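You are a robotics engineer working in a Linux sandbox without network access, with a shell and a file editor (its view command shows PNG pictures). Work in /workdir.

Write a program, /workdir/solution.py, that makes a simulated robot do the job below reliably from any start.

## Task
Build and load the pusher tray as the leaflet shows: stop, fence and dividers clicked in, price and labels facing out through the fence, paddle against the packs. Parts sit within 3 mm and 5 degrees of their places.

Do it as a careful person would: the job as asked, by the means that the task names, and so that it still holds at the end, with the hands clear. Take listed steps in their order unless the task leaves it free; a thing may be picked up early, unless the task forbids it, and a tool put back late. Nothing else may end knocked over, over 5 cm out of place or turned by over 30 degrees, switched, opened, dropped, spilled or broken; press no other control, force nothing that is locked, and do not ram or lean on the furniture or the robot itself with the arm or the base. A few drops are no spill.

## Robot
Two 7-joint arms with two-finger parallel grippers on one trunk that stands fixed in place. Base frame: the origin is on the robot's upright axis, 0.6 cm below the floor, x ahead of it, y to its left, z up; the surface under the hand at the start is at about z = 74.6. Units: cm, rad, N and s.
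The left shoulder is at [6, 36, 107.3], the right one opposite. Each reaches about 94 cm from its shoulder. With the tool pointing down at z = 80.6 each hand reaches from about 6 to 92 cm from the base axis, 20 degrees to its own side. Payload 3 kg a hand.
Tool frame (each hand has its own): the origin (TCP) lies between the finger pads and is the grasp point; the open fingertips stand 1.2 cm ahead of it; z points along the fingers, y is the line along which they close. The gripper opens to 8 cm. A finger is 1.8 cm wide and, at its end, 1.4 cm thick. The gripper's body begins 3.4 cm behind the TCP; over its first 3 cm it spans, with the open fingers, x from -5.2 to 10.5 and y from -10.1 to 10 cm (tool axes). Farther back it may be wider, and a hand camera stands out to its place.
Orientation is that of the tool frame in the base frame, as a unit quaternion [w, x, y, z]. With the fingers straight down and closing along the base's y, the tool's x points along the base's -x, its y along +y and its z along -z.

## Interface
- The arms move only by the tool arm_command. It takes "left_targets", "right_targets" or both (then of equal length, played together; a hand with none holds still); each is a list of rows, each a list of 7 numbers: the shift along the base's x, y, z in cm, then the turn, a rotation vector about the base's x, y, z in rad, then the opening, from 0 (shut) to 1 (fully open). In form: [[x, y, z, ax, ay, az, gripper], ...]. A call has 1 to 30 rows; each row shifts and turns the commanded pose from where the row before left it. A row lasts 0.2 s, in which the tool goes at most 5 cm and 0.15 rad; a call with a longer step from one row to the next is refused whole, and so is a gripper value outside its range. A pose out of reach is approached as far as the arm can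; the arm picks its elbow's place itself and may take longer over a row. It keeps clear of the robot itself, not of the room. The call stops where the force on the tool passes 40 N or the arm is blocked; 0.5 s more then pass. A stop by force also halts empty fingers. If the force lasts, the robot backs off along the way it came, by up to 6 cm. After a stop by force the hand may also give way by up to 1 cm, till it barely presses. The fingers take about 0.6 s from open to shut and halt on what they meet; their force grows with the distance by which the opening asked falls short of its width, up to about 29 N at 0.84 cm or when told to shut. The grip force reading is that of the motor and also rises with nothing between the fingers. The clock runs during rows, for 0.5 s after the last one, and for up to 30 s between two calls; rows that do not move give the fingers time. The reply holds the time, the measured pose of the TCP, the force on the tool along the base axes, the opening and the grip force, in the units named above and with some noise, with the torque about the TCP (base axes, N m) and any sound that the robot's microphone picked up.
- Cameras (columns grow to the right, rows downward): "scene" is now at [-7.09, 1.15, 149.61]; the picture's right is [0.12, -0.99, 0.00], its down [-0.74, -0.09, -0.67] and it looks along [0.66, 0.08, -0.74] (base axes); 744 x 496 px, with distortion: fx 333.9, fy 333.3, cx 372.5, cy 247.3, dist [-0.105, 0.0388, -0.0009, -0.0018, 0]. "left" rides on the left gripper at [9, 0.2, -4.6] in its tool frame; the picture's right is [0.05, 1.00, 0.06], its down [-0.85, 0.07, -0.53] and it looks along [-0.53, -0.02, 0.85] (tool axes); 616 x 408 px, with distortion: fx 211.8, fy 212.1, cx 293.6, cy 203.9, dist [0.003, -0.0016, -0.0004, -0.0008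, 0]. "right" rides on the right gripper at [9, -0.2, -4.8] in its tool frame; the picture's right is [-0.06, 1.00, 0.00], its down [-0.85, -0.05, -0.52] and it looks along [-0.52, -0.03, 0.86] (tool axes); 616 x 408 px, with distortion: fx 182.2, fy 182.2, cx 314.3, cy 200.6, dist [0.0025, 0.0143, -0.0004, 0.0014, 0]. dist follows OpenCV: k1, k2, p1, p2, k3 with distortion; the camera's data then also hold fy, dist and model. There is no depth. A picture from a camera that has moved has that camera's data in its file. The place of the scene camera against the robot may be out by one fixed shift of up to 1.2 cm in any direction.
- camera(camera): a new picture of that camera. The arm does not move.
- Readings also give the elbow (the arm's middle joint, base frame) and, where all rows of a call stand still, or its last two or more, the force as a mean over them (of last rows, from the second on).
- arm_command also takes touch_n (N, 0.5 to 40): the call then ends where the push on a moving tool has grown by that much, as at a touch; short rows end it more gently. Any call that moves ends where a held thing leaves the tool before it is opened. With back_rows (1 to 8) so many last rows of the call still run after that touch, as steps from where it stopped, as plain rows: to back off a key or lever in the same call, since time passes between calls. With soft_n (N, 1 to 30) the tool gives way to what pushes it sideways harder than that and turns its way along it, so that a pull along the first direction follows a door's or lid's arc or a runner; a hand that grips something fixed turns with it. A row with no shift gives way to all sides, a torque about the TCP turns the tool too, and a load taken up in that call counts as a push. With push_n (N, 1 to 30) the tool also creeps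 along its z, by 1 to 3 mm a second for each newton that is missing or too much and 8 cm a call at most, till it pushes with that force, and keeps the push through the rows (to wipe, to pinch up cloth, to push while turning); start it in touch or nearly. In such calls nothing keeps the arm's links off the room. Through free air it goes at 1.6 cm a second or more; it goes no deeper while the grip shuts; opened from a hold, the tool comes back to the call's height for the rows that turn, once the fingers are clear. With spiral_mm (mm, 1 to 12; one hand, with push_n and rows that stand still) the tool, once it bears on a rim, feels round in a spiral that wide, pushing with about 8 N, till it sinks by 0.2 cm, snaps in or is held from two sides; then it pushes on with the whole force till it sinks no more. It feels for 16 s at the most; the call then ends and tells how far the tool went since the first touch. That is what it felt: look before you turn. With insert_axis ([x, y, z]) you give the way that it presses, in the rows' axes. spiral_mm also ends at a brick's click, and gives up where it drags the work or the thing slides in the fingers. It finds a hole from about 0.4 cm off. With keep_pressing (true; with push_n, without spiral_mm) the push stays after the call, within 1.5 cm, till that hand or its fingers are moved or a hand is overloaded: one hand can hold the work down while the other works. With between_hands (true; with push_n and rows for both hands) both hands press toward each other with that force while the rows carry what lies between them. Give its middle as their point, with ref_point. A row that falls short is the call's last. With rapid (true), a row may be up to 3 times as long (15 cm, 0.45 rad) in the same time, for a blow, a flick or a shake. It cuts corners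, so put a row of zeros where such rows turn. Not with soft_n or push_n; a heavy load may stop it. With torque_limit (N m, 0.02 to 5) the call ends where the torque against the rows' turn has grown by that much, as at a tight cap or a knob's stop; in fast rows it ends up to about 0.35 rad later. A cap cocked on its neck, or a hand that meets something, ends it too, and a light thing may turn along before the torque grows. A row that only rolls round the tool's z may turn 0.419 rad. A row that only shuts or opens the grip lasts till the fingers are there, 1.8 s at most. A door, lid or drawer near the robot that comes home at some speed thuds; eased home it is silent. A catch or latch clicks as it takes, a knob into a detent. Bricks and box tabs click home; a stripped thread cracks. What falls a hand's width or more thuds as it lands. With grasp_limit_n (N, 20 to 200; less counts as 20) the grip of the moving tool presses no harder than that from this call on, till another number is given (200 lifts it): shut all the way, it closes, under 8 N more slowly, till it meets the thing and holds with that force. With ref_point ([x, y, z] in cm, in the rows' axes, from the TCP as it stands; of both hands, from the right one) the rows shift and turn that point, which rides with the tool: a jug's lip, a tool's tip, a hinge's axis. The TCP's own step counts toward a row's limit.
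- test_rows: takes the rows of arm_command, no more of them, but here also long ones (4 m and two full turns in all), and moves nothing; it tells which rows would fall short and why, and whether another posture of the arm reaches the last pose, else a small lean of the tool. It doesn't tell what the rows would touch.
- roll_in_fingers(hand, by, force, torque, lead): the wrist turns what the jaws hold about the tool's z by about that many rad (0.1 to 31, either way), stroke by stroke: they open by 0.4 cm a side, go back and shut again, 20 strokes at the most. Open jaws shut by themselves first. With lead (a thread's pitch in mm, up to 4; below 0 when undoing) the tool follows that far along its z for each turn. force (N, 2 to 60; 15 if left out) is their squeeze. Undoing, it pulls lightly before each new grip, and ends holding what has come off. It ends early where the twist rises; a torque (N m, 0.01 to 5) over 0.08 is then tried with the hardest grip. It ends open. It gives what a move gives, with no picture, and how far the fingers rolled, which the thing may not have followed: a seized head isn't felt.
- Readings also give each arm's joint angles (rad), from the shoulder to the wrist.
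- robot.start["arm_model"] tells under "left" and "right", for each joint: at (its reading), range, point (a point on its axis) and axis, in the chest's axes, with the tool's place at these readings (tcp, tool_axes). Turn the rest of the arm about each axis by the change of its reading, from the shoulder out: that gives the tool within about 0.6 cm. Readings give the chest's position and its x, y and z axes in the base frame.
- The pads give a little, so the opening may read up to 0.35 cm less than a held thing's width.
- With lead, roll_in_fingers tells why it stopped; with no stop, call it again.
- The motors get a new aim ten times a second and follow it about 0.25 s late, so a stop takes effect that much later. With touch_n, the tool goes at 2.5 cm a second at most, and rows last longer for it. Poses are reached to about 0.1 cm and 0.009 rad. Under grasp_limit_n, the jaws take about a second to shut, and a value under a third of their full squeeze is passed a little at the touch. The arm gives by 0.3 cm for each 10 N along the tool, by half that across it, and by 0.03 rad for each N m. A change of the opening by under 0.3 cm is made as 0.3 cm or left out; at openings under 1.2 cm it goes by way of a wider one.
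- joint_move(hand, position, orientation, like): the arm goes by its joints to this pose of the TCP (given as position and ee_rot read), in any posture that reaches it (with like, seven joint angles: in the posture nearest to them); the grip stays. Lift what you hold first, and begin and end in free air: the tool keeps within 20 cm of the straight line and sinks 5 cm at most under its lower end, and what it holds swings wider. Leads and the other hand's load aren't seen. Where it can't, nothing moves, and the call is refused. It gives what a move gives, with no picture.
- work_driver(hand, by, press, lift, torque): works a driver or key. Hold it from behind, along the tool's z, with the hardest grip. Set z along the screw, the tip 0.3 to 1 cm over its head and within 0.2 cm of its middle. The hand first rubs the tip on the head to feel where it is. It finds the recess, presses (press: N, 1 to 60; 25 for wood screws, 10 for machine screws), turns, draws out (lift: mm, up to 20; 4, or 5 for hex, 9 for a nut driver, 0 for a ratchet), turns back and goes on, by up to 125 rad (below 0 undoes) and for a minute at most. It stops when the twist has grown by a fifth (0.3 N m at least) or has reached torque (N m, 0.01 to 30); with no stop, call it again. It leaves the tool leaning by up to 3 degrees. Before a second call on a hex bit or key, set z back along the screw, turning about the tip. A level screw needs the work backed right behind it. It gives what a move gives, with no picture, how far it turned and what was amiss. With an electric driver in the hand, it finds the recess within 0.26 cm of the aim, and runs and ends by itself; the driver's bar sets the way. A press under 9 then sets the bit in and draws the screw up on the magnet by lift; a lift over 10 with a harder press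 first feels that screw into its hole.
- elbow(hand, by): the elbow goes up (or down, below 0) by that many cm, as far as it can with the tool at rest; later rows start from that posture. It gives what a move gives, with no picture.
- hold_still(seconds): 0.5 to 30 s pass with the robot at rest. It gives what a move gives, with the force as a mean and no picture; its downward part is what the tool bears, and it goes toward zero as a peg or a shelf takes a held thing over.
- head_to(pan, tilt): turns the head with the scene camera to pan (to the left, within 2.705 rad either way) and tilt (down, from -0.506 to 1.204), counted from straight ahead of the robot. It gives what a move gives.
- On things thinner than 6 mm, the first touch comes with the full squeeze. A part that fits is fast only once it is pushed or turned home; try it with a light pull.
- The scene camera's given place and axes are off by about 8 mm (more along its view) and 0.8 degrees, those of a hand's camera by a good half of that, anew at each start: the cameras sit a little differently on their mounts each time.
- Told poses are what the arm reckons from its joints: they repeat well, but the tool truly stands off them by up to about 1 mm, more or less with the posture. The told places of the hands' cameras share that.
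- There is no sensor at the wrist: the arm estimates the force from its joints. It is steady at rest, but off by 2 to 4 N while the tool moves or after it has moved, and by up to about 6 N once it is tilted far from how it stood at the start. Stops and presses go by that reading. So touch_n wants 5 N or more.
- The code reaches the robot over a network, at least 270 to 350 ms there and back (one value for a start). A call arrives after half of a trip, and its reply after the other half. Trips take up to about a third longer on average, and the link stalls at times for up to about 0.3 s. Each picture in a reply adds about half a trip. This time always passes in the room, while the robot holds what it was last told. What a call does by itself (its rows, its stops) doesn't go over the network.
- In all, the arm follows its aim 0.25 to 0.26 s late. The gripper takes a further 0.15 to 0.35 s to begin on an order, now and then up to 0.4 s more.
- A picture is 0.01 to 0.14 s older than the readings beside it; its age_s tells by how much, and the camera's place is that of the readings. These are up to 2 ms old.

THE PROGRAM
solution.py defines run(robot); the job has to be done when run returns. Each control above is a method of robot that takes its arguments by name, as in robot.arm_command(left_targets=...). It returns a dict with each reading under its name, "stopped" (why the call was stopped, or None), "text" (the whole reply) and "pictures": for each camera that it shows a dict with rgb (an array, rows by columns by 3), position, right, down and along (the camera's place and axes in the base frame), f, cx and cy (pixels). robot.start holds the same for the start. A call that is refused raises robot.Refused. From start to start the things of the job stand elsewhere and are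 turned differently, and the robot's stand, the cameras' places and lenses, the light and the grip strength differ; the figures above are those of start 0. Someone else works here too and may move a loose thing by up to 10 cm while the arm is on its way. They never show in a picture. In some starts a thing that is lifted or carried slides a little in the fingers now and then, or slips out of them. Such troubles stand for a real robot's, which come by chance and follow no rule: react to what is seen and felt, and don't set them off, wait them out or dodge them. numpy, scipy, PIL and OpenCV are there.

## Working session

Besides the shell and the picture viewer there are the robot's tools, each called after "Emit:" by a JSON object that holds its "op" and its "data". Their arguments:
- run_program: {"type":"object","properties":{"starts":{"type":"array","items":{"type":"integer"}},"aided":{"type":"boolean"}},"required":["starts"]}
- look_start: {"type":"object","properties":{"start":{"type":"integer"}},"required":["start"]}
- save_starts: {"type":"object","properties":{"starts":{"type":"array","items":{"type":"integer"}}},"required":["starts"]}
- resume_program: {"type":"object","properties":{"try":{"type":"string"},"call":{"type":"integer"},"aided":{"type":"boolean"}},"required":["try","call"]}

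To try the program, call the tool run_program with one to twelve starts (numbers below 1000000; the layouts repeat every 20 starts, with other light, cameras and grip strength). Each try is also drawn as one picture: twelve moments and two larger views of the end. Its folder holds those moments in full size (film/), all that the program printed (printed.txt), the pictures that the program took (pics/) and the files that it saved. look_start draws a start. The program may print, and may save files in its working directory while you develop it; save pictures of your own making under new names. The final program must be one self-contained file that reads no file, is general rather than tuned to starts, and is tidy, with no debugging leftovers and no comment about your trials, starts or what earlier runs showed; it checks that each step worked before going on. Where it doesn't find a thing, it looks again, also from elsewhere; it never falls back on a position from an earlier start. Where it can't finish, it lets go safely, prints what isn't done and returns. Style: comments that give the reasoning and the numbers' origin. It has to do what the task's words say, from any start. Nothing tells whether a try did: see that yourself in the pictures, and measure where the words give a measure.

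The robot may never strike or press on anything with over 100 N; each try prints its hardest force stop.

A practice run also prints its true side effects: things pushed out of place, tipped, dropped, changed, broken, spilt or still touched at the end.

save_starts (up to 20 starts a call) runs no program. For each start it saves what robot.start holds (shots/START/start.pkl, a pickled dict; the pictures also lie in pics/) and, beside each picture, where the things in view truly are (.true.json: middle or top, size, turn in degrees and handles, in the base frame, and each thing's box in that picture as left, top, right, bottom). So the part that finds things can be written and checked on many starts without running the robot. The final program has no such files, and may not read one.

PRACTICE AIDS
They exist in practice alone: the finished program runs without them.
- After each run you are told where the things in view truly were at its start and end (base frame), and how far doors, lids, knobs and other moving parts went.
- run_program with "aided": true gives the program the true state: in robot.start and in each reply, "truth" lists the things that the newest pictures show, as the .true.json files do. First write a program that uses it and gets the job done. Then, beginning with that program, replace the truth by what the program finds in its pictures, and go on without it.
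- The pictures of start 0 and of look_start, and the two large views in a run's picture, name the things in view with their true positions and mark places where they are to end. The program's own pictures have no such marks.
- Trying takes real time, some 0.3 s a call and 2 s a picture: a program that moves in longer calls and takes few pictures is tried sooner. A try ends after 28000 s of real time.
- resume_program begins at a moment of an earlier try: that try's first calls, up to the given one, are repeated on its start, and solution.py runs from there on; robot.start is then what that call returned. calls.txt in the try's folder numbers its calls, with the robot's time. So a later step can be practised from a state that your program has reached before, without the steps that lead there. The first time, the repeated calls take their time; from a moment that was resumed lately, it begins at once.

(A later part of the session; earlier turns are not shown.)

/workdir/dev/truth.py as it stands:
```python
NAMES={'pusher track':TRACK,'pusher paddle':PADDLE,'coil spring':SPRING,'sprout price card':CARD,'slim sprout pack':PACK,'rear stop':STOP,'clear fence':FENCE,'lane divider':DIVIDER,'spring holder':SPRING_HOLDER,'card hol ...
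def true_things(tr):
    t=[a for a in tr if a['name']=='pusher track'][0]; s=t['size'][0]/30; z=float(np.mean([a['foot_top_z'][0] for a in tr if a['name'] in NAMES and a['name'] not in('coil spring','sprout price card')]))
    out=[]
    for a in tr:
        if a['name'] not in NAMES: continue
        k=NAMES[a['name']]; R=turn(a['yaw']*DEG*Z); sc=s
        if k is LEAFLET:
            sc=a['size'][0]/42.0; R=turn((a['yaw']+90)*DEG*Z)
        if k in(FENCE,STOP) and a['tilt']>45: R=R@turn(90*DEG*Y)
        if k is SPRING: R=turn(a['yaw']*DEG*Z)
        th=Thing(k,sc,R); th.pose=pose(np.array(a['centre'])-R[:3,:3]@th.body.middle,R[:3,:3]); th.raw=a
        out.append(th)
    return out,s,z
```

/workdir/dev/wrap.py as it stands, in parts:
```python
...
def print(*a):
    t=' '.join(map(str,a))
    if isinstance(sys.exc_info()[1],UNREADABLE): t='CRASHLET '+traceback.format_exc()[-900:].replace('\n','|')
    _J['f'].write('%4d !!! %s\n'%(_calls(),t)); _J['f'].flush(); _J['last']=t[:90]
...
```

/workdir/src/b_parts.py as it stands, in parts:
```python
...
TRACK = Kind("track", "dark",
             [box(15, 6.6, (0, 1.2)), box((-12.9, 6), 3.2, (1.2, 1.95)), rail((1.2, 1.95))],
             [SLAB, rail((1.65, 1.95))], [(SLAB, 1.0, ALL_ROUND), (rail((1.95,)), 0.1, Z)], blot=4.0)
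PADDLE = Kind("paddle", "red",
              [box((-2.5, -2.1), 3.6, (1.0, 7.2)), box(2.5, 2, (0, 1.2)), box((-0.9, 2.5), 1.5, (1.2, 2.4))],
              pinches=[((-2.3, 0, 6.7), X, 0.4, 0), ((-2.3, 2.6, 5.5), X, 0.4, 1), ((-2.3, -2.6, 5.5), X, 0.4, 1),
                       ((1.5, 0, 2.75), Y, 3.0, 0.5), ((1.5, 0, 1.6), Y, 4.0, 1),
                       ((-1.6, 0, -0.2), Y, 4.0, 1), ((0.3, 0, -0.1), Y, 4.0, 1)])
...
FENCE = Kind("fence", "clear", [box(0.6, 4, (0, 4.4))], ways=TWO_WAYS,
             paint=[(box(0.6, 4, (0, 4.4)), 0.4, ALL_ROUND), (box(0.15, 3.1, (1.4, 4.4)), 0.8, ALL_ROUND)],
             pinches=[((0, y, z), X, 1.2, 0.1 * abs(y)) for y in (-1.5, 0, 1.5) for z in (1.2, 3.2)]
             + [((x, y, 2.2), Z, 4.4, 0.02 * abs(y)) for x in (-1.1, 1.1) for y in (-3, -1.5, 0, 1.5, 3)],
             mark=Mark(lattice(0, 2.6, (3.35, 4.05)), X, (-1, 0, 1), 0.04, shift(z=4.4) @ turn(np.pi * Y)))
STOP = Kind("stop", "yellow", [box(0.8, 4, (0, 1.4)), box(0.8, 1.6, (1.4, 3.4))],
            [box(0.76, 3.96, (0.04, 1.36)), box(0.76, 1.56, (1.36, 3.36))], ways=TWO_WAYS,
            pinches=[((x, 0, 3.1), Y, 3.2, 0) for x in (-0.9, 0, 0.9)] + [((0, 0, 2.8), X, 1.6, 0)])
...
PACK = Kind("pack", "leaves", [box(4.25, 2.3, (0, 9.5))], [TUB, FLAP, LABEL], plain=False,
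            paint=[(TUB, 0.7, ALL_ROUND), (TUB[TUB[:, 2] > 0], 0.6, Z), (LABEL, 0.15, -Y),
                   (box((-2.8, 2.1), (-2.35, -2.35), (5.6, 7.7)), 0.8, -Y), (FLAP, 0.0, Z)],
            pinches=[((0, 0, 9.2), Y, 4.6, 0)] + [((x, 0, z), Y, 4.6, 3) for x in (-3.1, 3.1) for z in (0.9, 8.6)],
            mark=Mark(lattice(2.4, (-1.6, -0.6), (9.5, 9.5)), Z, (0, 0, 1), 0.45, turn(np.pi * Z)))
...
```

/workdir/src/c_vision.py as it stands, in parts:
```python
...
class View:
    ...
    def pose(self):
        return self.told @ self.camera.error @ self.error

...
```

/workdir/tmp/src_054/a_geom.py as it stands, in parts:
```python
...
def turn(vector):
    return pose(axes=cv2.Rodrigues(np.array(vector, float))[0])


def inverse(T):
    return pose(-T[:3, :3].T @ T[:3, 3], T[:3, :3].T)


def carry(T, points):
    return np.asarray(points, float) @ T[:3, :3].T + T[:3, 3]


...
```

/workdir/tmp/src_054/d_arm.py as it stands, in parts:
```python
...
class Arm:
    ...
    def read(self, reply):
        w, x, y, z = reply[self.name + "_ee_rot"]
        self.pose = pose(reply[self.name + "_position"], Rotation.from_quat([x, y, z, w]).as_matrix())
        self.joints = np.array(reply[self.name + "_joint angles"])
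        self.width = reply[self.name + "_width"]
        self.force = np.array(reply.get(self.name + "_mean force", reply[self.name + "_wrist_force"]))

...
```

```bash
cd /workdir && python dev/end.py 056 2>&1 | cut -c1-260 | head -60; cat dev/end.py; ls runs | tail -30
```

```text
056_start310 s0.95 |ddle  0.11 -0.06   1 |card  0.02  0.02   0 |pack  0.00 -0.10   0 |pack  0.14 -0.16   1 |pack  0.08 -0.11   1
056_start311 s1.04 |ddle  0.18 -0.01   0 |card -0.02  0.11   0 |pack -0.01 -0.02   1 |pack  0.19 -0.04   0 |pack  0.09 -0.05   0
056_start312 s0.99 |ddle -0.01  0.04   1 |card  0.01  0.14   1 |pack  0.00 -0.03   1 |pack -0.03  0.23   1 |pack -0.07  0.18   1
056_start313 s0.94 |ddle  0.03  0.07   0 |card  0.08 -0.12   1 |pack  0.05 -0.11   0 |pack -0.11 -0.02   0 |pack -0.15 -0.15   0
056_start314 s1.04 |ddle  0.02  0.05   0 |card  0.01  0.07   0 |pack -0.05  0.09   1 |pack -0.03  0.05   0 |pack -0.11  0.09   0
056_start315 s1.06 |ddle  0.07  0.01   0 |card -0.06  0.00   1 |pack -0.07 -0.02   0 |pack  0.06 -0.14   0 |pack  0.02 -0.01   0
056_start316 s0.99 |ddle  0.16  0.03   0 |card  0.07  0.07   0 |pack -0.05 -0.12   0 |pack  0.15 -0.06   0 |pack  0.09 -0.04   0
056_start317 s0.96 |ddle  0.21 -0.09   0 |card  0.03 -0.02   0 |pack -0.02  0.04   1 |pack  0.14 -0.04   0 |pack  0.08 -0.09   0
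056_start319 s1.05 |ddle  0.11  0.07   1 |card -0.05  0.13   0 |pack -0.05  0.06   0 |pack  0.03  0.05   1 |pack -0.06  0.28   1
056_start327 s1.03 |ddle  0.06  0.03   0 |card -0.02  0.08   0 |pack  0.05  0.08   1 |pack  0.03 -0.20   0 |pack -0.11 -0.10   0
056_start328 s0.94 |ddle  0.07 -0.03   0 |card  0.01 -0.00   1 |pack  0.06 -0.15   0 |pack -0.15  0.08   0 |pack -0.24  0.02   0
# final true offsets (track frame) in aided runs
exec(open('/workdir/dev/lib.py').read())
for d in sorted(glob.glob('/workdir/runs/'+sys.argv[1]+'_*')):
    log=pickle.load(open(d+'/log.pkl','rb')); last={}
    for n,kw,r in log:
        by={}
        for a in r.get('truth') or []: by.setdefault(a['name'],[]).append(a)
        last.update(by)
    if 'pusher track' not in last: continue
    th,s,z=true_things([a for v in last.values() for a in v]); tr=[t for t in th if t.kind is TRACK][0]
    f,st=[[t for t in th if t.kind is k][0] for k in(FENCE,STOP)]
    v=st.middle-f.middle; T=pose(tr.pose[:3,3])@turn(np.arctan2(v[1],v[0])*Z)
    o=d.split('/')[-1]+' s%.2f'%s
    for k,seats in((PADDLE,[PADDLE_SEAT]),(CARD,[CARD_SEAT]),(PACK,PACK_SEATS)):
        ts=sorted([t for t in th if t.kind is k],key=lambda t:carry(inverse(T),t.middle)[0])
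        for t,se in zip(ts,seats):
            p=T@t.sized(se); e=T[:3,:3].T@(t.middle-carry(p,t.body.middle)); o+=' |%s %5.2f %5.2f %3.0f'%(k.name[-4:],e[0],e[1],t.off(p)[1]/DEG)
    if abs(e[0])<1: print(o)
050_start8
051_start217
052_start217
053_start217
053_start245
053_start8
054_start300
054_start301
054_start302
054_start303
054_start304
054_start305
054_start306
054_start307
054_start308
054_start309
055_start3
055_start8
056_start310
056_start311
056_start312
056_start313
056_start314
056_start315
056_start316
056_start317
056_start318
056_start319
056_start327
056_start328
```

```bash
cd /workdir && cat dev/lib.py | head -70; cat > dev/packs.py <<'E'
# true pack offsets over time (track frame) in aided runs
exec(open('/workdir/dev/lib.py').read())
for d in sorted(glob.glob('/workdir/runs/'+sys.argv[1]+'*')):
    log=pickle.load(open(d+'/log.pkl','rb')); last={}; prev=None
    print(d)
    for i,(n,kw,r) in enumerate(log):
        by={}
        for a in r.get('truth') or []: by.setdefault(a['name'],[]).append(a)
        if not by: continue
        last.update(by)
        if 'pusher track' not in last: continue
        try:
            th,s,z=true_things([a for v in last.values() for a in v]); tr=[t for t in th if t.kind is TRACK][0]
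            f,st=[[t for t in th if t.kind is k][0] for k in(FENCE,STOP)]
        except Exception: continue
        v=st.middle-f.middle; T=pose(tr.pose[:3,3])@turn(np.arctan2(v[1],v[0])*Z)
        if abs(np.linalg.norm(v[:2])/s-25.6)>0.5: continue
        ps=sorted([carry(inverse(T),t.middle) for t in th if t.kind in(PACK,PADDLE)],key=lambda p:p[0])
        ps=[p for p in ps if abs(p[1])<1 and abs(p[0])<14 and p[2]<7.2*s]
        o=' | '.join('%6.2f %5.2f'%(p[0]/s,p[1]) for p in ps)
        a=np.array(ps)[:,:2] if ps else np.zeros((0,2))
        if len(ps)>1 and(prev is None or a.shape!=prev.shape or abs(a-prev).max()>0.06): print('  ',i,o); prev=a
E
OMP_NUM_THREADS=1 python dev/packs.py 056_start31[29] ; OMP_NUM_THREADS=1 python dev/packs.py 056_start32
```

```text
# dev helpers: load the sources, truth -> things
import glob,json,pickle,sys,time,os
for _f in sorted(glob.glob('/workdir/src/*.py')): exec(compile(open(_f).read(),_f,'exec'))
exec(open('/workdir/dev/truth.py').read())
np.set_printoptions(precision=2,suppress=True,linewidth=170)
def load_run(d):
    """-> arms, cams, views (each with .call,.state), log"""
    log=pickle.load(open(d+'/log.pkl','rb'))
    class R: start=log[0][2]
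    arms=[Arm(R,n,None) for n in('left','right')]
    files=[f for f in sorted(glob.glob(d+'/pics/*.png'),key=lambda f:int(os.path.basename(f).split('_')[0])) if not os.path.basename(f).startswith('000')]
    pts=np.array([(x,y,74.2) for x in range(40,86,2) for y in range(-44,45,2)],float)
    cams={}; views=[]
    for i,(name,kw,r) in enumerate(log):
        if 'left_position' in r: [a.read(r) for a in arms]
        if name=='camera':
            c=kw['camera']; f=files.pop(0); p=dict(r['pictures'][c],rgb=cv2.imread(f)[...,::-1])
            if c not in cams: cams[c]=Camera(c,p)
            v=View(cams[c],p,[(b[0][0],b[1]) for b in(a.balls(a.pose,a.joints,a.width) for a in arms)],pts); v.f=f; v.call=i; v.truth=r.get('truth'); v.tools=[a.pose for a in arms]; views.append(v)
    return arms,cams,views,log
def layout(n):
    T={}
    for f in glob.glob(f'/workdir/shots/{n%20}/pics/*.true.json'):
        for a in json.load(open(f))['things']: T[(a['name'],tuple(a['centre']))]=a
    return true_things(list(T.values()))
def crop(v,things,size=300,pad=14,gam=.7,dots=True):
    P=np.vstack([carry(t.pose,t.look.points[~t.look.hides(carry(inverse(t.pose),v.eye),t.look.points,-.01)]) for t in things]); u=v.project(P)
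    u0=v.project(carry(things[0].pose,things[0].body.corners)); u0=np.clip(u0,0,v.camera.size)
    m=(u0.min(0)+u0.max(0))/2; k=size/((u0.max(0)-u0.min(0)).max()+2*pad)*(1 if v.camera.name=='scene' else -1)
    im=cv2.warpAffine(v.rgb[...,::-1],np.array([[k,0,size/2-k*m[0]],[0,k,size/2-k*m[1]]]),(size,size),flags=cv2.INTER_CUBIC); im=(255*np.clip(im*.6,0,1)**gam).astype(np.uint8)
    if dots:
        for q in u: cv2.circle(im,tuple(np.round(np.clip(size/2+(q-m)*k,-9,999)).astype(int).tolist()),1 if size>350 else 0,(255,0,255),-1)
    return im
def sheet(ims,c,out='/workdir/tmp/m.png'):
    ims=list(ims)
    while len(ims)%c: ims.append(ims[0]*0)
    cv2.imwrite(out,np.vstack([np.hstack(ims[i:i+c]) for i in range(0,len(ims),c)]))
SURVEYS=sorted(glob.glob('/workdir/runs/00[78]_*'))
def start_of(d): return int(d.rstrip('/').split('start')[-1])
def calibrated(d):
    arms,cams,views,log=load_run(d); e,p,s=pickle.load(open('/workdir/tmp/cal.pkl','rb'))[d]
    for c in cams: cams[c].error=e[c]
    return views,Thing(TRACK,s,p)
def note(*a): pass
KINDS={k.name:k for k in globals().copy().values() if isinstance(k,Kind)}
class Replay:
    """rebuild room/eyes of a run at a call number"""
    def __init__(s,d):
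        s.d=d=glob.glob('/workdir/runs/'+d.replace(':','_start'))[0] if not os.path.isdir(d) else d
        s.log=pickle.load(open(d+'/log.pkl','rb')); s.states=pickle.load(open(d+'/states.pkl','rb'))
        s.calls=[l for l in s.log if l[0]!='test_rows']
        fs=[f for f in sorted(glob.glob(d+'/pics/*.png'),key=lambda f:int(os.path.basename(f).split('_')[0])) if not os.path.basename(f).startswith('000_')]
        s.files=dict(zip([i for i,l in enumerate(s.calls) if l[0]=='camera'],fs))
        s.start=dict(s.log[0][2]); s.start['pictures']={n:dict(p,rgb=cv2.imread(f'{d}/pics/000_{n}.png')[...,::-1]) for n,p in s.start['pictures'].items()}
        s.job=Job(s); s.room,s.eyes=s.job.room,s.job.eyes
    def camera(s,camera):
        return {'pictures':{camera:dict(s.calls[s.n][2]['pictures'][camera],rgb=cv2.imread(s.files[s.n])[...,::-1])}}
    def arms_at(s,n):
        r=[l[2] for l in s.calls[:n+1] if 'left_position' in l[2]][-1]
        for a in s.room.arms: a.read(r); a.aim=a.pose; a.opening=a.width
    def at(s,n,after=False,st=None):
        st=(st or next((x for x in s.states if x[1]>=n+after),s.states[-1]))[4]; R=s.room
        R.things=[Thing(KINDS[k],sc,p) for k,sc,p,b in st['things']]
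        for t,x in zip(R.things,st['things']): t.base=None if x[3] is None else R.things[x[3]]
        R.table,R.footing,R.unseen=st['table'],st['footing'],st['unseen']
        for k,e in st['cams'].items(): s.eyes.cameras[k].error=e
        s.arms_at(n)
        for a,(l,h,g,aim,o) in zip(R.arms,st['arms']):
            a.load=None if l is None else R.things[l]; a.hold=h; a.gripped=g
            if a.load: R.move(a.load,a.pose@h)
/workdir/runs/056_start312
   439 -10.24 -0.02 |   8.41 -0.10
   440 -10.24  0.08 |   8.41 -0.10
   441 -10.24 -0.02 |   8.41 -0.10
   442 -10.85 -0.03 |   8.41 -0.10
   444 -10.95  0.07 |   8.31 -0.10
   446 -10.95 -0.03 |   8.31 -0.10
   448 -10.85 -0.03 |   8.31 -0.10
   478 -10.85 -0.03 |   2.94  0.03 |   8.31 -0.10
   480 -10.85 -0.03 |   2.94 -0.07 |   8.31 -0.10
   481 -10.85 -0.03 |   3.45  0.04 |   8.31 -0.10
   483 -10.85 -0.03 |   3.45 -0.06 |   8.31 -0.10
   485 -10.85 -0.03 |   3.45  0.04 |   8.31 -0.10
   516 -10.85 -0.03 |  -3.75  0.16 |   3.45  0.04 |   8.31 -0.10
   518 -10.85 -0.03 |  -3.65  0.06 |   3.45  0.04 |   8.31 -0.10
   520 -10.85 -0.03 |  -3.85  0.05 |   3.45  0.04 |   8.31 -0.10
   521 -10.85 -0.03 |  -3.75  0.06 |   3.45  0.04 |   8.31 -0.10
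   522 -10.85 -0.03 |  -3.65 -0.04 |   3.45  0.04 |   8.31 -0.10
   523 -10.85 -0.03 |  -3.75  0.06 |   3.45  0.04 |   8.31 -0.10
   524 -10.85 -0.03 |  -3.65  0.06 |   3.45  0.04 |   8.31 -0.10
   525 -10.85 -0.03 |  -3.75  0.16 |   3.45  0.04 |   8.31 -0.10
   544 -10.85 -0.03 |  -3.75  0.16 |   1.11  0.11 |   5.88 -0.03
   546 -10.85 -0.03 |  -3.75  0.16 |   1.01  0.11 |   5.88 -0.03
   549 -10.85 -0.03 |  -5.27  0.14 |  -0.71  0.09 |   4.16  0.05
   552 -10.85 -0.03 |  -5.58  0.23 |  -1.02  0.19 |   3.75  0.04
   576 -10.85 -0.03 |  -5.68  0.23 |  -1.12  0.19 |   3.65  0.04
   577 -10.85 -0.03 |  -5.98  0.23 |  -1.42  0.18 |   3.45  0.04
   579 -10.85 -0.03 |  -6.08  0.23 |  -1.42  0.18 |   3.34  0.04
/workdir/runs/056_start319
   544 -10.41  0.02 |   8.30 -0.07
   546 -10.42 -0.08 |   8.30 -0.07
   547 -10.90 -0.12 |   8.30 -0.07
   548 -10.90 -0.08 |   8.31 -0.01
   549 -10.90 -0.08 |   8.22  0.01
   550 -10.89  0.06 |   8.31 -0.04
   607 -10.89  0.06 |   2.78  0.05 |   8.31 -0.04
   609 -10.89  0.06 |   2.87  0.04 |   8.31 -0.04
   610 -10.89  0.06 |   3.26  0.09 |   8.31 -0.04
   612 -10.89  0.06 |   3.27  0.19 |   8.31 -0.04
   613 -10.89  0.06 |   3.36  0.08 |   8.31 -0.04
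   614 -10.89  0.06 |   3.26  0.09 |   8.31 -0.04
   616 -10.89  0.06 |   3.27  0.19 |   8.31 -0.04
   647 -10.89  0.06 |  -3.83 -0.02 |   3.27  0.19 |   8.31 -0.04
   650 -10.89  0.06 |  -3.82  0.08 |   3.27  0.19 |   8.31 -0.04
   655 -10.89  0.06 |  -3.92 -0.01 |   3.27  0.19 |   8.31 -0.04
   671 -10.89  0.06 |  -3.92 -0.01 |   1.18  0.25 |   6.03  0.05
   672 -10.89  0.06 |  -3.92 -0.01 |   1.08  0.27 |   5.93  0.06
   676 -10.89  0.06 |  -5.16  0.04 |  -0.54  0.27 |   4.22  0.07
   679 -10.89  0.06 |  -5.55 -0.01 |  -0.93  0.22 |   3.83  0.02
   704 -10.89  0.06 |  -5.64  0.00 |  -1.03  0.23 |   3.73  0.03
   705 -10.89  0.06 |  -5.92  0.04 |  -1.31  0.27 |   3.45  0.07
   706 -10.89  0.06 |  -6.02  0.05 |  -1.40  0.28 |   3.45  0.07
/workdir/runs/056_start327
   528 -10.40 -0.01 |   8.26  0.08
   529 -10.31 -0.00 |   8.26  0.08
   530 -10.40 -0.11 |   8.26  0.08
   531 -10.40 -0.01 |   8.26  0.08
   532 -10.88 -0.14 |   8.26  0.08
   533 -10.89  0.02 |   8.27  0.02
   534 -10.89  0.02 |   8.17  0.01
   535 -10.89 -0.02 |   8.27  0.05
   538 -10.80  0.08 |   8.27  0.05
   649 -10.80  0.08 |   2.83 -0.11 |   8.27  0.05
   650 -10.80  0.08 |   2.82 -0.01 |   8.27  0.05
   651 -10.80  0.08 |   2.83 -0.11 |   8.27  0.05
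   652 -10.80  0.08 |   2.82 -0.01 |   8.27  0.05
   653 -10.80  0.08 |   2.83 -0.11 |   8.27  0.05
   654 -10.80  0.08 |   3.22 -0.09 |   8.27  0.05
   657 -10.80  0.08 |   3.31 -0.08 |   8.27  0.05
   658 -10.80  0.08 |   3.22 -0.09 |   8.27  0.05
   707 -10.80  0.08 |  -3.79 -0.05 |   3.22 -0.09 |   8.27  0.05
   708 -10.80  0.08 |  -3.70  0.05 |   3.22 -0.09 |   8.27  0.05
   709 -10.80  0.08 |  -3.79 -0.05 |   3.22 -0.09 |   8.27  0.05
   711 -10.80  0.08 |  -3.88 -0.16 |   3.22 -0.09 |   8.27  0.05
   713 -10.80  0.08 |  -3.89 -0.06 |   3.22 -0.09 |   8.27  0.05
   714 -10.80  0.08 |  -3.79 -0.05 |   3.22 -0.09 |   8.27  0.05
   715 -10.80  0.08 |  -3.88 -0.16 |   3.22 -0.09 |   8.27  0.05
   716 -10.80  0.08 |  -3.69 -0.15 |   3.22 -0.09 |   8.27  0.05
   717 -10.80  0.08 |  -3.78 -0.15 |   3.22 -0.09 |   8.27  0.05
   735 -10.80  0.08 |  -3.78 -0.15 |   0.98 -0.04 |   5.74  0.08
   740 -10.80  0.08 |  -5.15 -0.14 |  -0.58 -0.04 |   4.18  0.08
   741 -10.80  0.08 |  -5.24 -0.15 |  -0.58 -0.04 |   4.18  0.08
   743 -10.80  0.08 |  -5.44 -0.16 |  -0.87 -0.06 |   3.89  0.06
   744 -10.80  0.08 |  -5.53 -0.17 |  -0.87 -0.06 |   3.89  0.06
   768 -10.80  0.08 |  -5.63 -0.17 |  -0.97 -0.06 |   3.79  0.05
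   769 -10.80  0.08 |  -5.83 -0.19 |  -1.26 -0.08 |   3.60  0.04
   770 -10.80  0.08 |  -5.92 -0.19 |  -1.36 -0.09 |   3.50  0.03
   771 -10.80  0.08 |  -6.02 -0.20 |  -1.36 -0.09 |   3.40  0.03
   772 -10.80  0.08 |  -6.02 -0.20 |  -1.45 -0.10 |   3.40  0.03
/workdir/runs/056_start328
   477 -10.37  0.05 |   8.34 -0.04
   478 -10.48  0.05 |   8.34 -0.04
   479 -10.37  0.05 |   8.34 -0.04
   480 -10.90  0.03 |   8.34 -0.04
   481 -10.80  0.04 |   8.34 -0.04
   485 -10.90 -0.05 |   8.34  0.02
   486 -10.79 -0.15 |   8.34  0.02
   516 -10.79 -0.15 |   2.99  0.05 |   8.34  0.02
   517 -10.79 -0.15 |   2.88  0.05 |   8.34  0.02
   518 -10.79 -0.15 |   2.89 -0.05 |   8.34  0.02
   519 -10.79 -0.15 |   3.52  0.08 |   8.34  0.02
   520 -10.79 -0.15 |   3.42 -0.03 |   8.34  0.02
   549 -10.79 -0.15 |  -3.64  0.02 |   3.42 -0.03 |   8.34  0.02
   553 -10.79 -0.15 |  -3.74  0.01 |   3.42 -0.03 |   8.34  0.02
   557 -10.79 -0.15 |  -3.64  0.02 |   3.42 -0.03 |   8.34  0.02
   574 -10.79 -0.15 |  -3.85  0.00 |   0.64  0.03 |   5.67 -0.01
   577 -10.79 -0.15 |  -5.35  0.03 |  -0.75  0.06 |   4.28  0.02
   580 -10.79 -0.15 |  -5.67  0.01 |  -1.07  0.05 |   3.85 -0.00
   605 -10.79 -0.15 |  -5.88  0.00 |  -1.29  0.03 |   3.74 -0.01
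   606 -10.79 -0.15 |  -6.10  0.09 |  -1.50  0.02 |   3.42 -0.03
   607 -10.79 -0.15 |  -6.21  0.08 |  -1.60  0.02 |   3.42 -0.03
```

```bash
cd /workdir && for f in src/*.py; do awk -v f=$(basename $f) 'length>120 && !/# DEV/ {print f":"NR":"$0}' $f; done
```

```text
b_parts.py:78:              pinches=[((0, 0, 1.35), Y, 2.0, 0)] + [((0, y, z), X, 2.6, 1) for y in (-0.8, 0.8) for z in (-0.7, 0, 0.7)],
c_vision.py:183:        trust = (peak >= before) * (peak > after) * (sample(view.depth, strip[:, 5:-5, 2], cv2.INTER_NEAREST) > far) * 1.0
c_vision.py:235:        wholes = {piece: t for t in things for piece in [t] + [part.moved(t.pose @ T) for part, T in t.fixtures.items()]}
c_vision.py:321:        if shown.mean() > (0.18 if thing.kind is CARD else 0.5) and (towards if thing.kind is PACK else abs(towards)) > 0.45:
c_vision.py:414:    if thing.kind.mark and (thing.kind is not PACK or thing.pose[2, 2] > 0.7):      # a pack's foot can pass for its flap
c_vision.py:426:        candidates += [measure(thing.moved(T), near, others, freedom) for T in guesses(thing, rests, spot, near, others)]
d_arm.py:188:            stopped = self.take_in(self.robot.arm_command(**{self.name + "_targets": rows[first:first + ROWS]}, **options))
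e_room.py:62:        return [] if self.holder(thing) or thing.kind is PACK else [pack for pack in self.of_kind(PACK) if not pack.base]
e_room.py:93:            return [holder.pose @ way @ thing.sized(CARD_IN_HOLDER) for holder in self.of_kind(CARD_HOLDER) for way in TWO_WAYS]
f_plan.py:13:Move = collections.namedtuple("Move", "arm grasp hold width place final blockers taker", defaults=(None, False, [], None))
f_plan.py:43:    return Grasps((spot @ turn(angle * DEG * Z) @ DOWN @ turn(lean * DEG * Y) @ shift(0.8 * np.sign(lean), 0, -FINGERTIP),
f_plan.py:78:    base = grasps.costs[grasp] + lean[place, grasp] ** 2 + 0.3 / (gaps[usable] + 0.1) + 0.1 / np.maximum(over_table[usable], 0.1)
f_plan.py:174:        # outer side, where the edge's rounding of 0.7 begins, and then with their inner side; at last they go straight down.
f_plan.py:182:                path.append(edge @ turn(angle * Y) @ shift(-0.9, 0, 2 * half[1]) @ side @ turn(ahead * Y) @ inverse(side))
f_plan.py:195:            drags.append((path, 4 * DETOUR + room.crowding(thing, path[-1]) - gaps[-1] + max(overhang, 0) + stretch + in_vain))
g_eyes.py:90:            views.append(self.look(arm, point, [np.arctan2(out[1], out[0]) + bearing * DEG * arm.side], elevation, distance))
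g_eyes.py:214:                    tilted.merit -= 0.03 if room.propped(tilted, others) else 0.2   # a freer fit is always a little better
g_eyes.py:218:            candidate.merit += 0.02 * fallen * candidate.pose[2, :3] @ thing.pose[2, :3]     # in doubt, the same side is up
g_eyes.py:219:        best = next((candidate for candidate in ranked(found) if candidate.support > 0.3), None)    # colour alone deceives
g_eyes.py:240:        others, reaches = [t for t in self.room.things if t is not thing], (6, 4, 3, 2) if thing.base else (10, 6, 4, 3, 2)
g_eyes.py:241:        seen = ranked(measure(thing.moved(thing.pose @ shift(*by)), views, others, freedom, reaches) for by in offsets)[0]
g_eyes.py:247:        if seen.support < SUPPORTED or thing.kind is SPRING and thing.base and covering(seen, views, self.room.besides(thing)) < 0:
g_eyes.py:272:                views = self.sweep(self.nearer_arm(around), [(around, bearing + 40 * round_, elevation, 28) for bearing, elevation
g_eyes.py:284:            if self.search(thing, area, views, fallen=True, least=FOUND - 0.08 * (thing.kind is SPRING) - 0.02 * round_):
g_eyes.py:324:        """Look from low down at a face of the standing card or fence, to see how it is turned. Tells whether it is there."""
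g_eyes.py:329:            view = self.look(arm, carry(thing.pose, thing.look.points[::6]), bearings, 40 if thing.kind is CARD else 30, 18)
g_eyes.py:362:        turned = [arm.pose @ turn(angle * (load.kind is not SPRING) * Y) @ arm.hold for angle in np.arange(-15, 16) * 6 * DEG]
g_eyes.py:392:            views += [new for new in self.watch(arm, load, views) if all(apart(new.pose, old.pose)[0] > 2 for old in views)]
h_hands.py:89:            lying = thing.kind is DIVIDER and move.width > 1    # it is so low that the fingers need all the depth there is
h_hands.py:138:            return places, [self.room.crowding(thing, T) + 2 * DETOUR * (1 - T[2, 2]) for T in places]     # best upright
h_hands.py:256:        arm.go(*[shift(0.12 * np.cos(a), 0.12 * np.sin(a)) @ about @ turn(twist * np.sin(1.5 * a) * Z) @ inverse(about) @ start
h_hands.py:312:            arm.feel(arm.aim_for(pose(-side * (slack + stroke) * track.pose[:3, 0]) @ before), min(stroke / 4, 0.25) + 0.05, 12)
h_hands.py:313:            expected = paddle.moved(pose(step_between(before, arm.pose)[:3] + side * slack * track.pose[:3, 0]) @ paddle.pose)
h_hands.py:314:            views = eyes.views_at_hand(arm, paddle) if room.other(arm).parked() else [eyes.picture(a) for a in room.arms]
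i_job.py:6:UNREADABLE = ValueError, IndexError, cv2.error      # what the arithmetic raises on pictures that show nothing of a thing
i_job.py:81:        """The part of that kind to go on with: one in hand, else the nearest; but one that is stuck can wait for room."""
i_job.py:84:        return min(parts, key=lambda part: (not room.holder(part), len(room.stuck[part]) > 2, room.track.gap(part.middle)))
i_job.py:88:        return not self.room.holder(part) and np.linalg.norm(off / within[0]) < 1 and part.off(base.pose @ seat)[1] < within[1]
```

```bash
cd /workdir && cat src/e_room.py && cat dev/ed.py
```

```text
# ---------------------------------------------------------------------------------------------
# Keeping clear
# ---------------------------------------------------------------------------------------------

FAR = 4.0           # gaps wider than this are all alike
PASSING = 2.2       # gap kept at speed: the arm lags behind its aim and rounds corners
BRUSHING = 0.6      # a hand that comes nearer than this to a pack might knock it over
TALLEST = 11.0      # no part of the kit stands higher
LOW = 1.6           # about the height of the track and the holders, on which a falling part may stay


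class Room:
    """What is known to be in the way: the table, the things on it and the two arms."""

    def __init__(self, arms, table):
        self.arms, self.table = arms, table
        self.things = []
        self.lost = []          # those of them that have to be sought anew
        self.stuck = collections.defaultdict(list)      # where each has lain and could not be picked up
        self.kept_free = []     # places for a hand, as balls, that were cleared for the present step
        self.footing = box((20, 110), 50, (table,))     # the part of the table on which the kit lies
        self.unseen = TALLEST   # until the table is surveyed, a pack may be anywhere

    def other(self, arm):
        return self.arms[self.arms[0] is arm]

    def of_kind(self, kind):
        return [thing for thing in self.things if thing.kind is kind]

    @property
    def track(self):
        return self.things[0]

    def holder(self, thing):
        return next((arm for arm in self.arms if arm.load is thing), None)

    def move(self, thing, to):
        """Note that a thing, with all that sits in it, is now at that pose."""
        for rider in self.things:
            if rider.base is thing:
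                self.move(rider, to @ inverse(thing.pose) @ rider.pose)
        thing.pose = to

    def along(self, thing):
        """How far behind the track's middle the thing is."""
        return (inverse(self.track.pose) @ thing.pose)[0, 3]

    def slide(self, paddle, to):
        """Note that the paddle has slid along the rail to that x, and the packs before it as far as they had to."""
        packs = sorted((pack for pack in self.of_kind(PACK) if pack.base), key=self.along, reverse=True)
        for number, thing in enumerate([paddle, *packs]):
            ahead = (PACK_TO_PADDLE + (number - 1) * PACK_PITCH) * thing.scale
            far = min(to - ahead - self.along(thing), 0) if number else to - self.along(thing)
            self.move(thing, pose(far * self.track.pose[:3, 0]) @ thing.pose)

    def besides(self, thing):
        """All things but this one and what sits in it."""
        return [t for t in self.things if thing is None or thing not in (t, t.base)]

    def movable_for(self, thing):
        """The packs that may be set aside to get at that thing."""
        return [] if self.holder(thing) or thing.kind is PACK else [pack for pack in self.of_kind(PACK) if not pack.base]

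    def blockers(self, things, hand):
        """Those of the things that stand in the way of that hand, whose place is then kept free."""
        found = [thing for thing in things if self.gaps_to([thing], *hand).min() < BRUSHING]
        self.kept_free += [hand] if found else []
        return found

    def clashes(self, thing, others):
        """Whether the thing would lie partly inside the table or another thing."""
        points = carry(thing.pose, thing.look.points)
        return points[:, 2].min() < self.table - 0.5 or any(
            (other.look.gap(carry(inverse(other.pose), points)) < -0.35).any() for other in others)

    def propped(self, thing, others):
        """Whether one of the others is near enough to hold the thing off the table."""
        return min(other.gap(carry(thing.pose, thing.body.points)).min() for other in others) < 0.5

    def overhang(self, spots):
        """How far spots lie outside the footing. The table's edges are not known, but it lies under that."""
        sides = ConvexHull(self.footing[:, :2]).equations
        return (spots[..., :2] @ sides[:, :2].T + sides[:, 2]).max(axis=-1)

    def gaps_at(self, thing, places):
        """The gaps that the thing would leave to the others at these places."""
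        points = thing.body.points[::5]
        return self.gaps_to(self.besides(thing), np.array([carry(T, points) for T in places]), 0)

    def resting_places(self, thing):
        """Poses in which the thing can be left on free spots of the table."""
        if thing.kind is CARD:      # it can't be picked off the bare table
            return [holder.pose @ way @ thing.sized(CARD_IN_HOLDER) for holder in self.of_kind(CARD_HOLDER) for way in TWO_WAYS]
        spots = grid(self.footing.mean(axis=0), 40, 60, 1.5).reshape(-1, 3)
        spots = spots[self.overhang(spots) < -1.5]
        room = np.min([t.gap(spots) for t in self.things], axis=0)
        rests = thing.kind.rests[:{PADDLE: 3, FENCE: 3, STOP: 3, PACK: 2, DIVIDER: 2}.get(thing.kind, 1)]
        rests += [PADDLE_TOPPLING] * (thing.kind is PADDLE and bool(thing.pose[2, 2] < 0.3))
        places = []
        for _ in range(12):
            spot = spots[room.argmax()]
            room[np.linalg.norm(spots - spot, axis=1) < 10] = 0
            places += [thing.resting(rest, spot, angle) for rest in rests for angle in np.arange(0, 360, 30) * DEG]
        return [T for T, gap in zip(places, self.gaps_at(thing, places)) if gap > 2]

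    def crowding(self, thing, place):
        """How much the thing would hinder a hand, 10 cm wide to each side, at the other parts; or bar it outright."""
        there = thing.moved(place)
        barred = sum(self.gaps_to([there], *hand).min() < PASSING for hand in self.kept_free)
        return 20 * barred + sum(max(0, 17 - t.gap(there.middle)) / 2 for t in self.things
                                 if t is not thing and t.kind in (TRACK, PADDLE, SPRING, FENCE, STOP, CARD, DIVIDER))

    def gaps_to(self, things, centres, radii):
        """For each row of balls, its least gap to the things and to the room around the table."""
        x, y, z = np.moveaxis(centres, 2, 0).copy()
        radii = np.broadcast_to(radii, x.shape)
        # There may be a wall right behind the kit, and signs as tall as the leaflet on the next tables.
        low, high = self.footing.min(axis=0), self.footing.max(axis=0)
        aside, height = np.maximum(low[1] - y, y - high[1]), z - self.table
        around = np.minimum(high[0] + 8 - x, np.maximum(height - 30, 0.7 * (height + 11 - aside)))
        gaps = np.minimum(around - radii, FAR)
        within = radii + FAR
        for thing in things:
            corners = carry(thing.pose, thing.body.corners)
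            middle, half = (corners.max(axis=0) + corners.min(axis=0)) / 2, np.ptp(corners, axis=0) / 2
            near = np.nonzero((abs(x - middle[0]) - half[0] < within) & (abs(y - middle[1]) - half[1] < within)
                              & (z - middle[2] - half[2] < within))
            gaps[near] = np.minimum(gaps[near], thing.gap(centres[near]) - radii[near])
        return gaps.min(axis=1)

    def gaps_to_other_arm(self, arm, centres, radii):
        other = self.other(arm)
        return gaps_between(centres, radii, *other.balls(other.pose, other.joints, other.width))

    def passing_gaps(self, arm, tools, joints):
        """Least gaps of the arm, with what it holds, to everything else, for each tool pose."""
        others = self.besides(arm.load)
        centres, radii = arm.balls(tools, joints, max(arm.width, arm.opening))
        gaps = [self.gaps_to(others, centres, radii), self.gaps_to_other_arm(arm, centres, radii),
                (centres[..., 2] - radii).min(axis=1) - self.table - self.unseen]
        if arm.load:
            points = np.array([carry(T @ arm.hold, arm.load.body.points[::3]) for T in tools])
            gaps += [self.gaps_to(others, points, 0), points[..., 2].min(axis=1) - self.table]
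        return np.min(gaps, axis=0)

    def route(self, arm, goal):
        """The lowest clear way to the goal: straight up, across by the joints, and straight down.

        Gives the tool poses at both ends of the way across and the postures along it, or None.
        """
        ends, (last, strain) = (arm.aim, goal), arm.postures(goal)
        if np.isinf(strain[0]):
            return None
        at_ends = self.passing_gaps(arm, ends, [arm.joints, last[0]])
        for height in min(T[2, 3] for T in ends) + np.array([0, 3, 6, 9, 13, 17, 22, 28, 35]):
            (rise, rising), (fall, falling) = arm.climb(arm.aim, height, arm.joints), arm.climb(goal, height)
            # Legs of one radian at most keep the tool as near to their chords as joint_move wants.
            legs = 1 + int(abs(falling[-1] - rising[-1])[:6].max())
            arched = min(rise[-1][2, 3], fall[-1][2, 3]) < height - 1       # an end is too far off to be raised
            keys = np.linspace(rising[-1], falling[-1], 1 + max(legs, 3 * arched))
            if arched:
                keys[1:-1] = [arm.climb(T, height, q)[1][-1] for T, q in zip(arm.forward(keys)[0], keys)][1:-1]
            # So many cm, at most, does the hand move for one radian of each joint.
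            count = 1 + int((abs(np.diff(keys, axis=0)) * [80, 80, 60, 60, 35, 35, 12]).max() / 2.5)
            across = np.vstack([np.linspace(a, b, 1 + count)[1:] for a, b in zip(keys, keys[1:])])
            tools, joints = np.array([*rise, *arm.forward(across)[0][:-1], *fall]), [*rising, *across[:-1], *falling]
            # Near its ends, a way need be no freer than the end itself.
            wanted = np.min([np.minimum(PASSING, gap - 0.3 + 0.12 * np.linalg.norm((tools - end)[:, :2, 3], axis=1))
                             for gap, end in zip(at_ends, ends)], axis=0)
            if (self.passing_gaps(arm, tools, joints) >= wanted).all():
                return rise[-1], fall[-1], keys[1:]
        return None

    def travel(self, arm, goal, then=(), roughly=False):
        """Take the arm to the goal. Tells whether there is a way, and it reaches the poses meant to follow."""
        route = self.route(arm, goal)
        if not route:
            return False
        lifted, over, postures = route
        pace, stopped = 0.5 if arm.load else 0.8, None
        if lifted[2, 3] > arm.aim[2, 3] or not arm.load and abs(arm.width - arm.opening) > 0.3:
            stopped = arm.go(lifted, pace=pace)
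        stopped = stopped or arm.swing(postures, over)
        if not stopped and over[2, 3] > goal[2, 3]:
            stopped = arm.go(goal, pace=pace)
        distance, angle = apart(arm.pose, goal)
        if stopped or distance > 1 or angle > 3 * DEG:
            arm.aim = arm.pose
            arm.shunned += [] if stopped else [goal, *then]
            if stopped or not roughly or distance > 10:
                raise Trouble(stopped or f"the {arm.name} arm fell short")
        return not then or arm.can_follow(then)

    def park(self, arm):
        """If the way is barred, the other arm leaves first; else this one feels its way up."""
        other = self.other(arm)
        for _ in range(4):
            if arm.parked() or self.travel(arm, arm.parking):
                return
            if other.parked() or other.load or not self.travel(other, other.parking):
                arm.feel(shift(z=6) @ arm.aim, step=0.5, force=10)
        raise Trouble(f"the {arm.name} arm has no way out")

    def make_way(self, arm, tools):
        """Park the other arm if it is near any of these tool poses."""
        joints = arm.postures(tools)[0]
        if not self.other(arm).load and self.gaps_to_other_arm(arm, *arm.balls(tools, joints, OPEN)).min() < PASSING:
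            self.park(self.other(arm))

    def bring(self, arm, goal, then=()):
        """Travel, with the other arm out of the way; if need be, start afresh from a freer place."""
        self.make_way(arm, [goal, *then])
        for first in (None, self.other(arm), arm):
            if first and not first.load:
                self.park(first)
            elif first is arm:      # a load stays over the table: it goes a quarter of the way to high above the middle
                self.travel(arm, pose(((55, 15 * arm.side, self.table + 35) - arm.aim[:3, 3]) / 4) @ arm.aim)
            if self.travel(arm, goal, then):
                return
        arm.shunned += [goal, *then]
        raise Trouble(f"the {arm.name} arm has no clear way")
def sub(f,a,b):
    f='/workdir/src/'+f; s=open(f).read(); assert s.count(a)==1,(f,a[:60],s.count(a)); open(f,'w').write(s.replace(a,b))
def between(f,a,b,new):
    f='/workdir/src/'+f; s=open(f).read(); assert s.count(a)==1,(f,a[:60],s.count(a)); i=s.index(a); j=s.index(b,i) if b else len(s); open(f,'w').write(s[:i]+new+s[j:])
```

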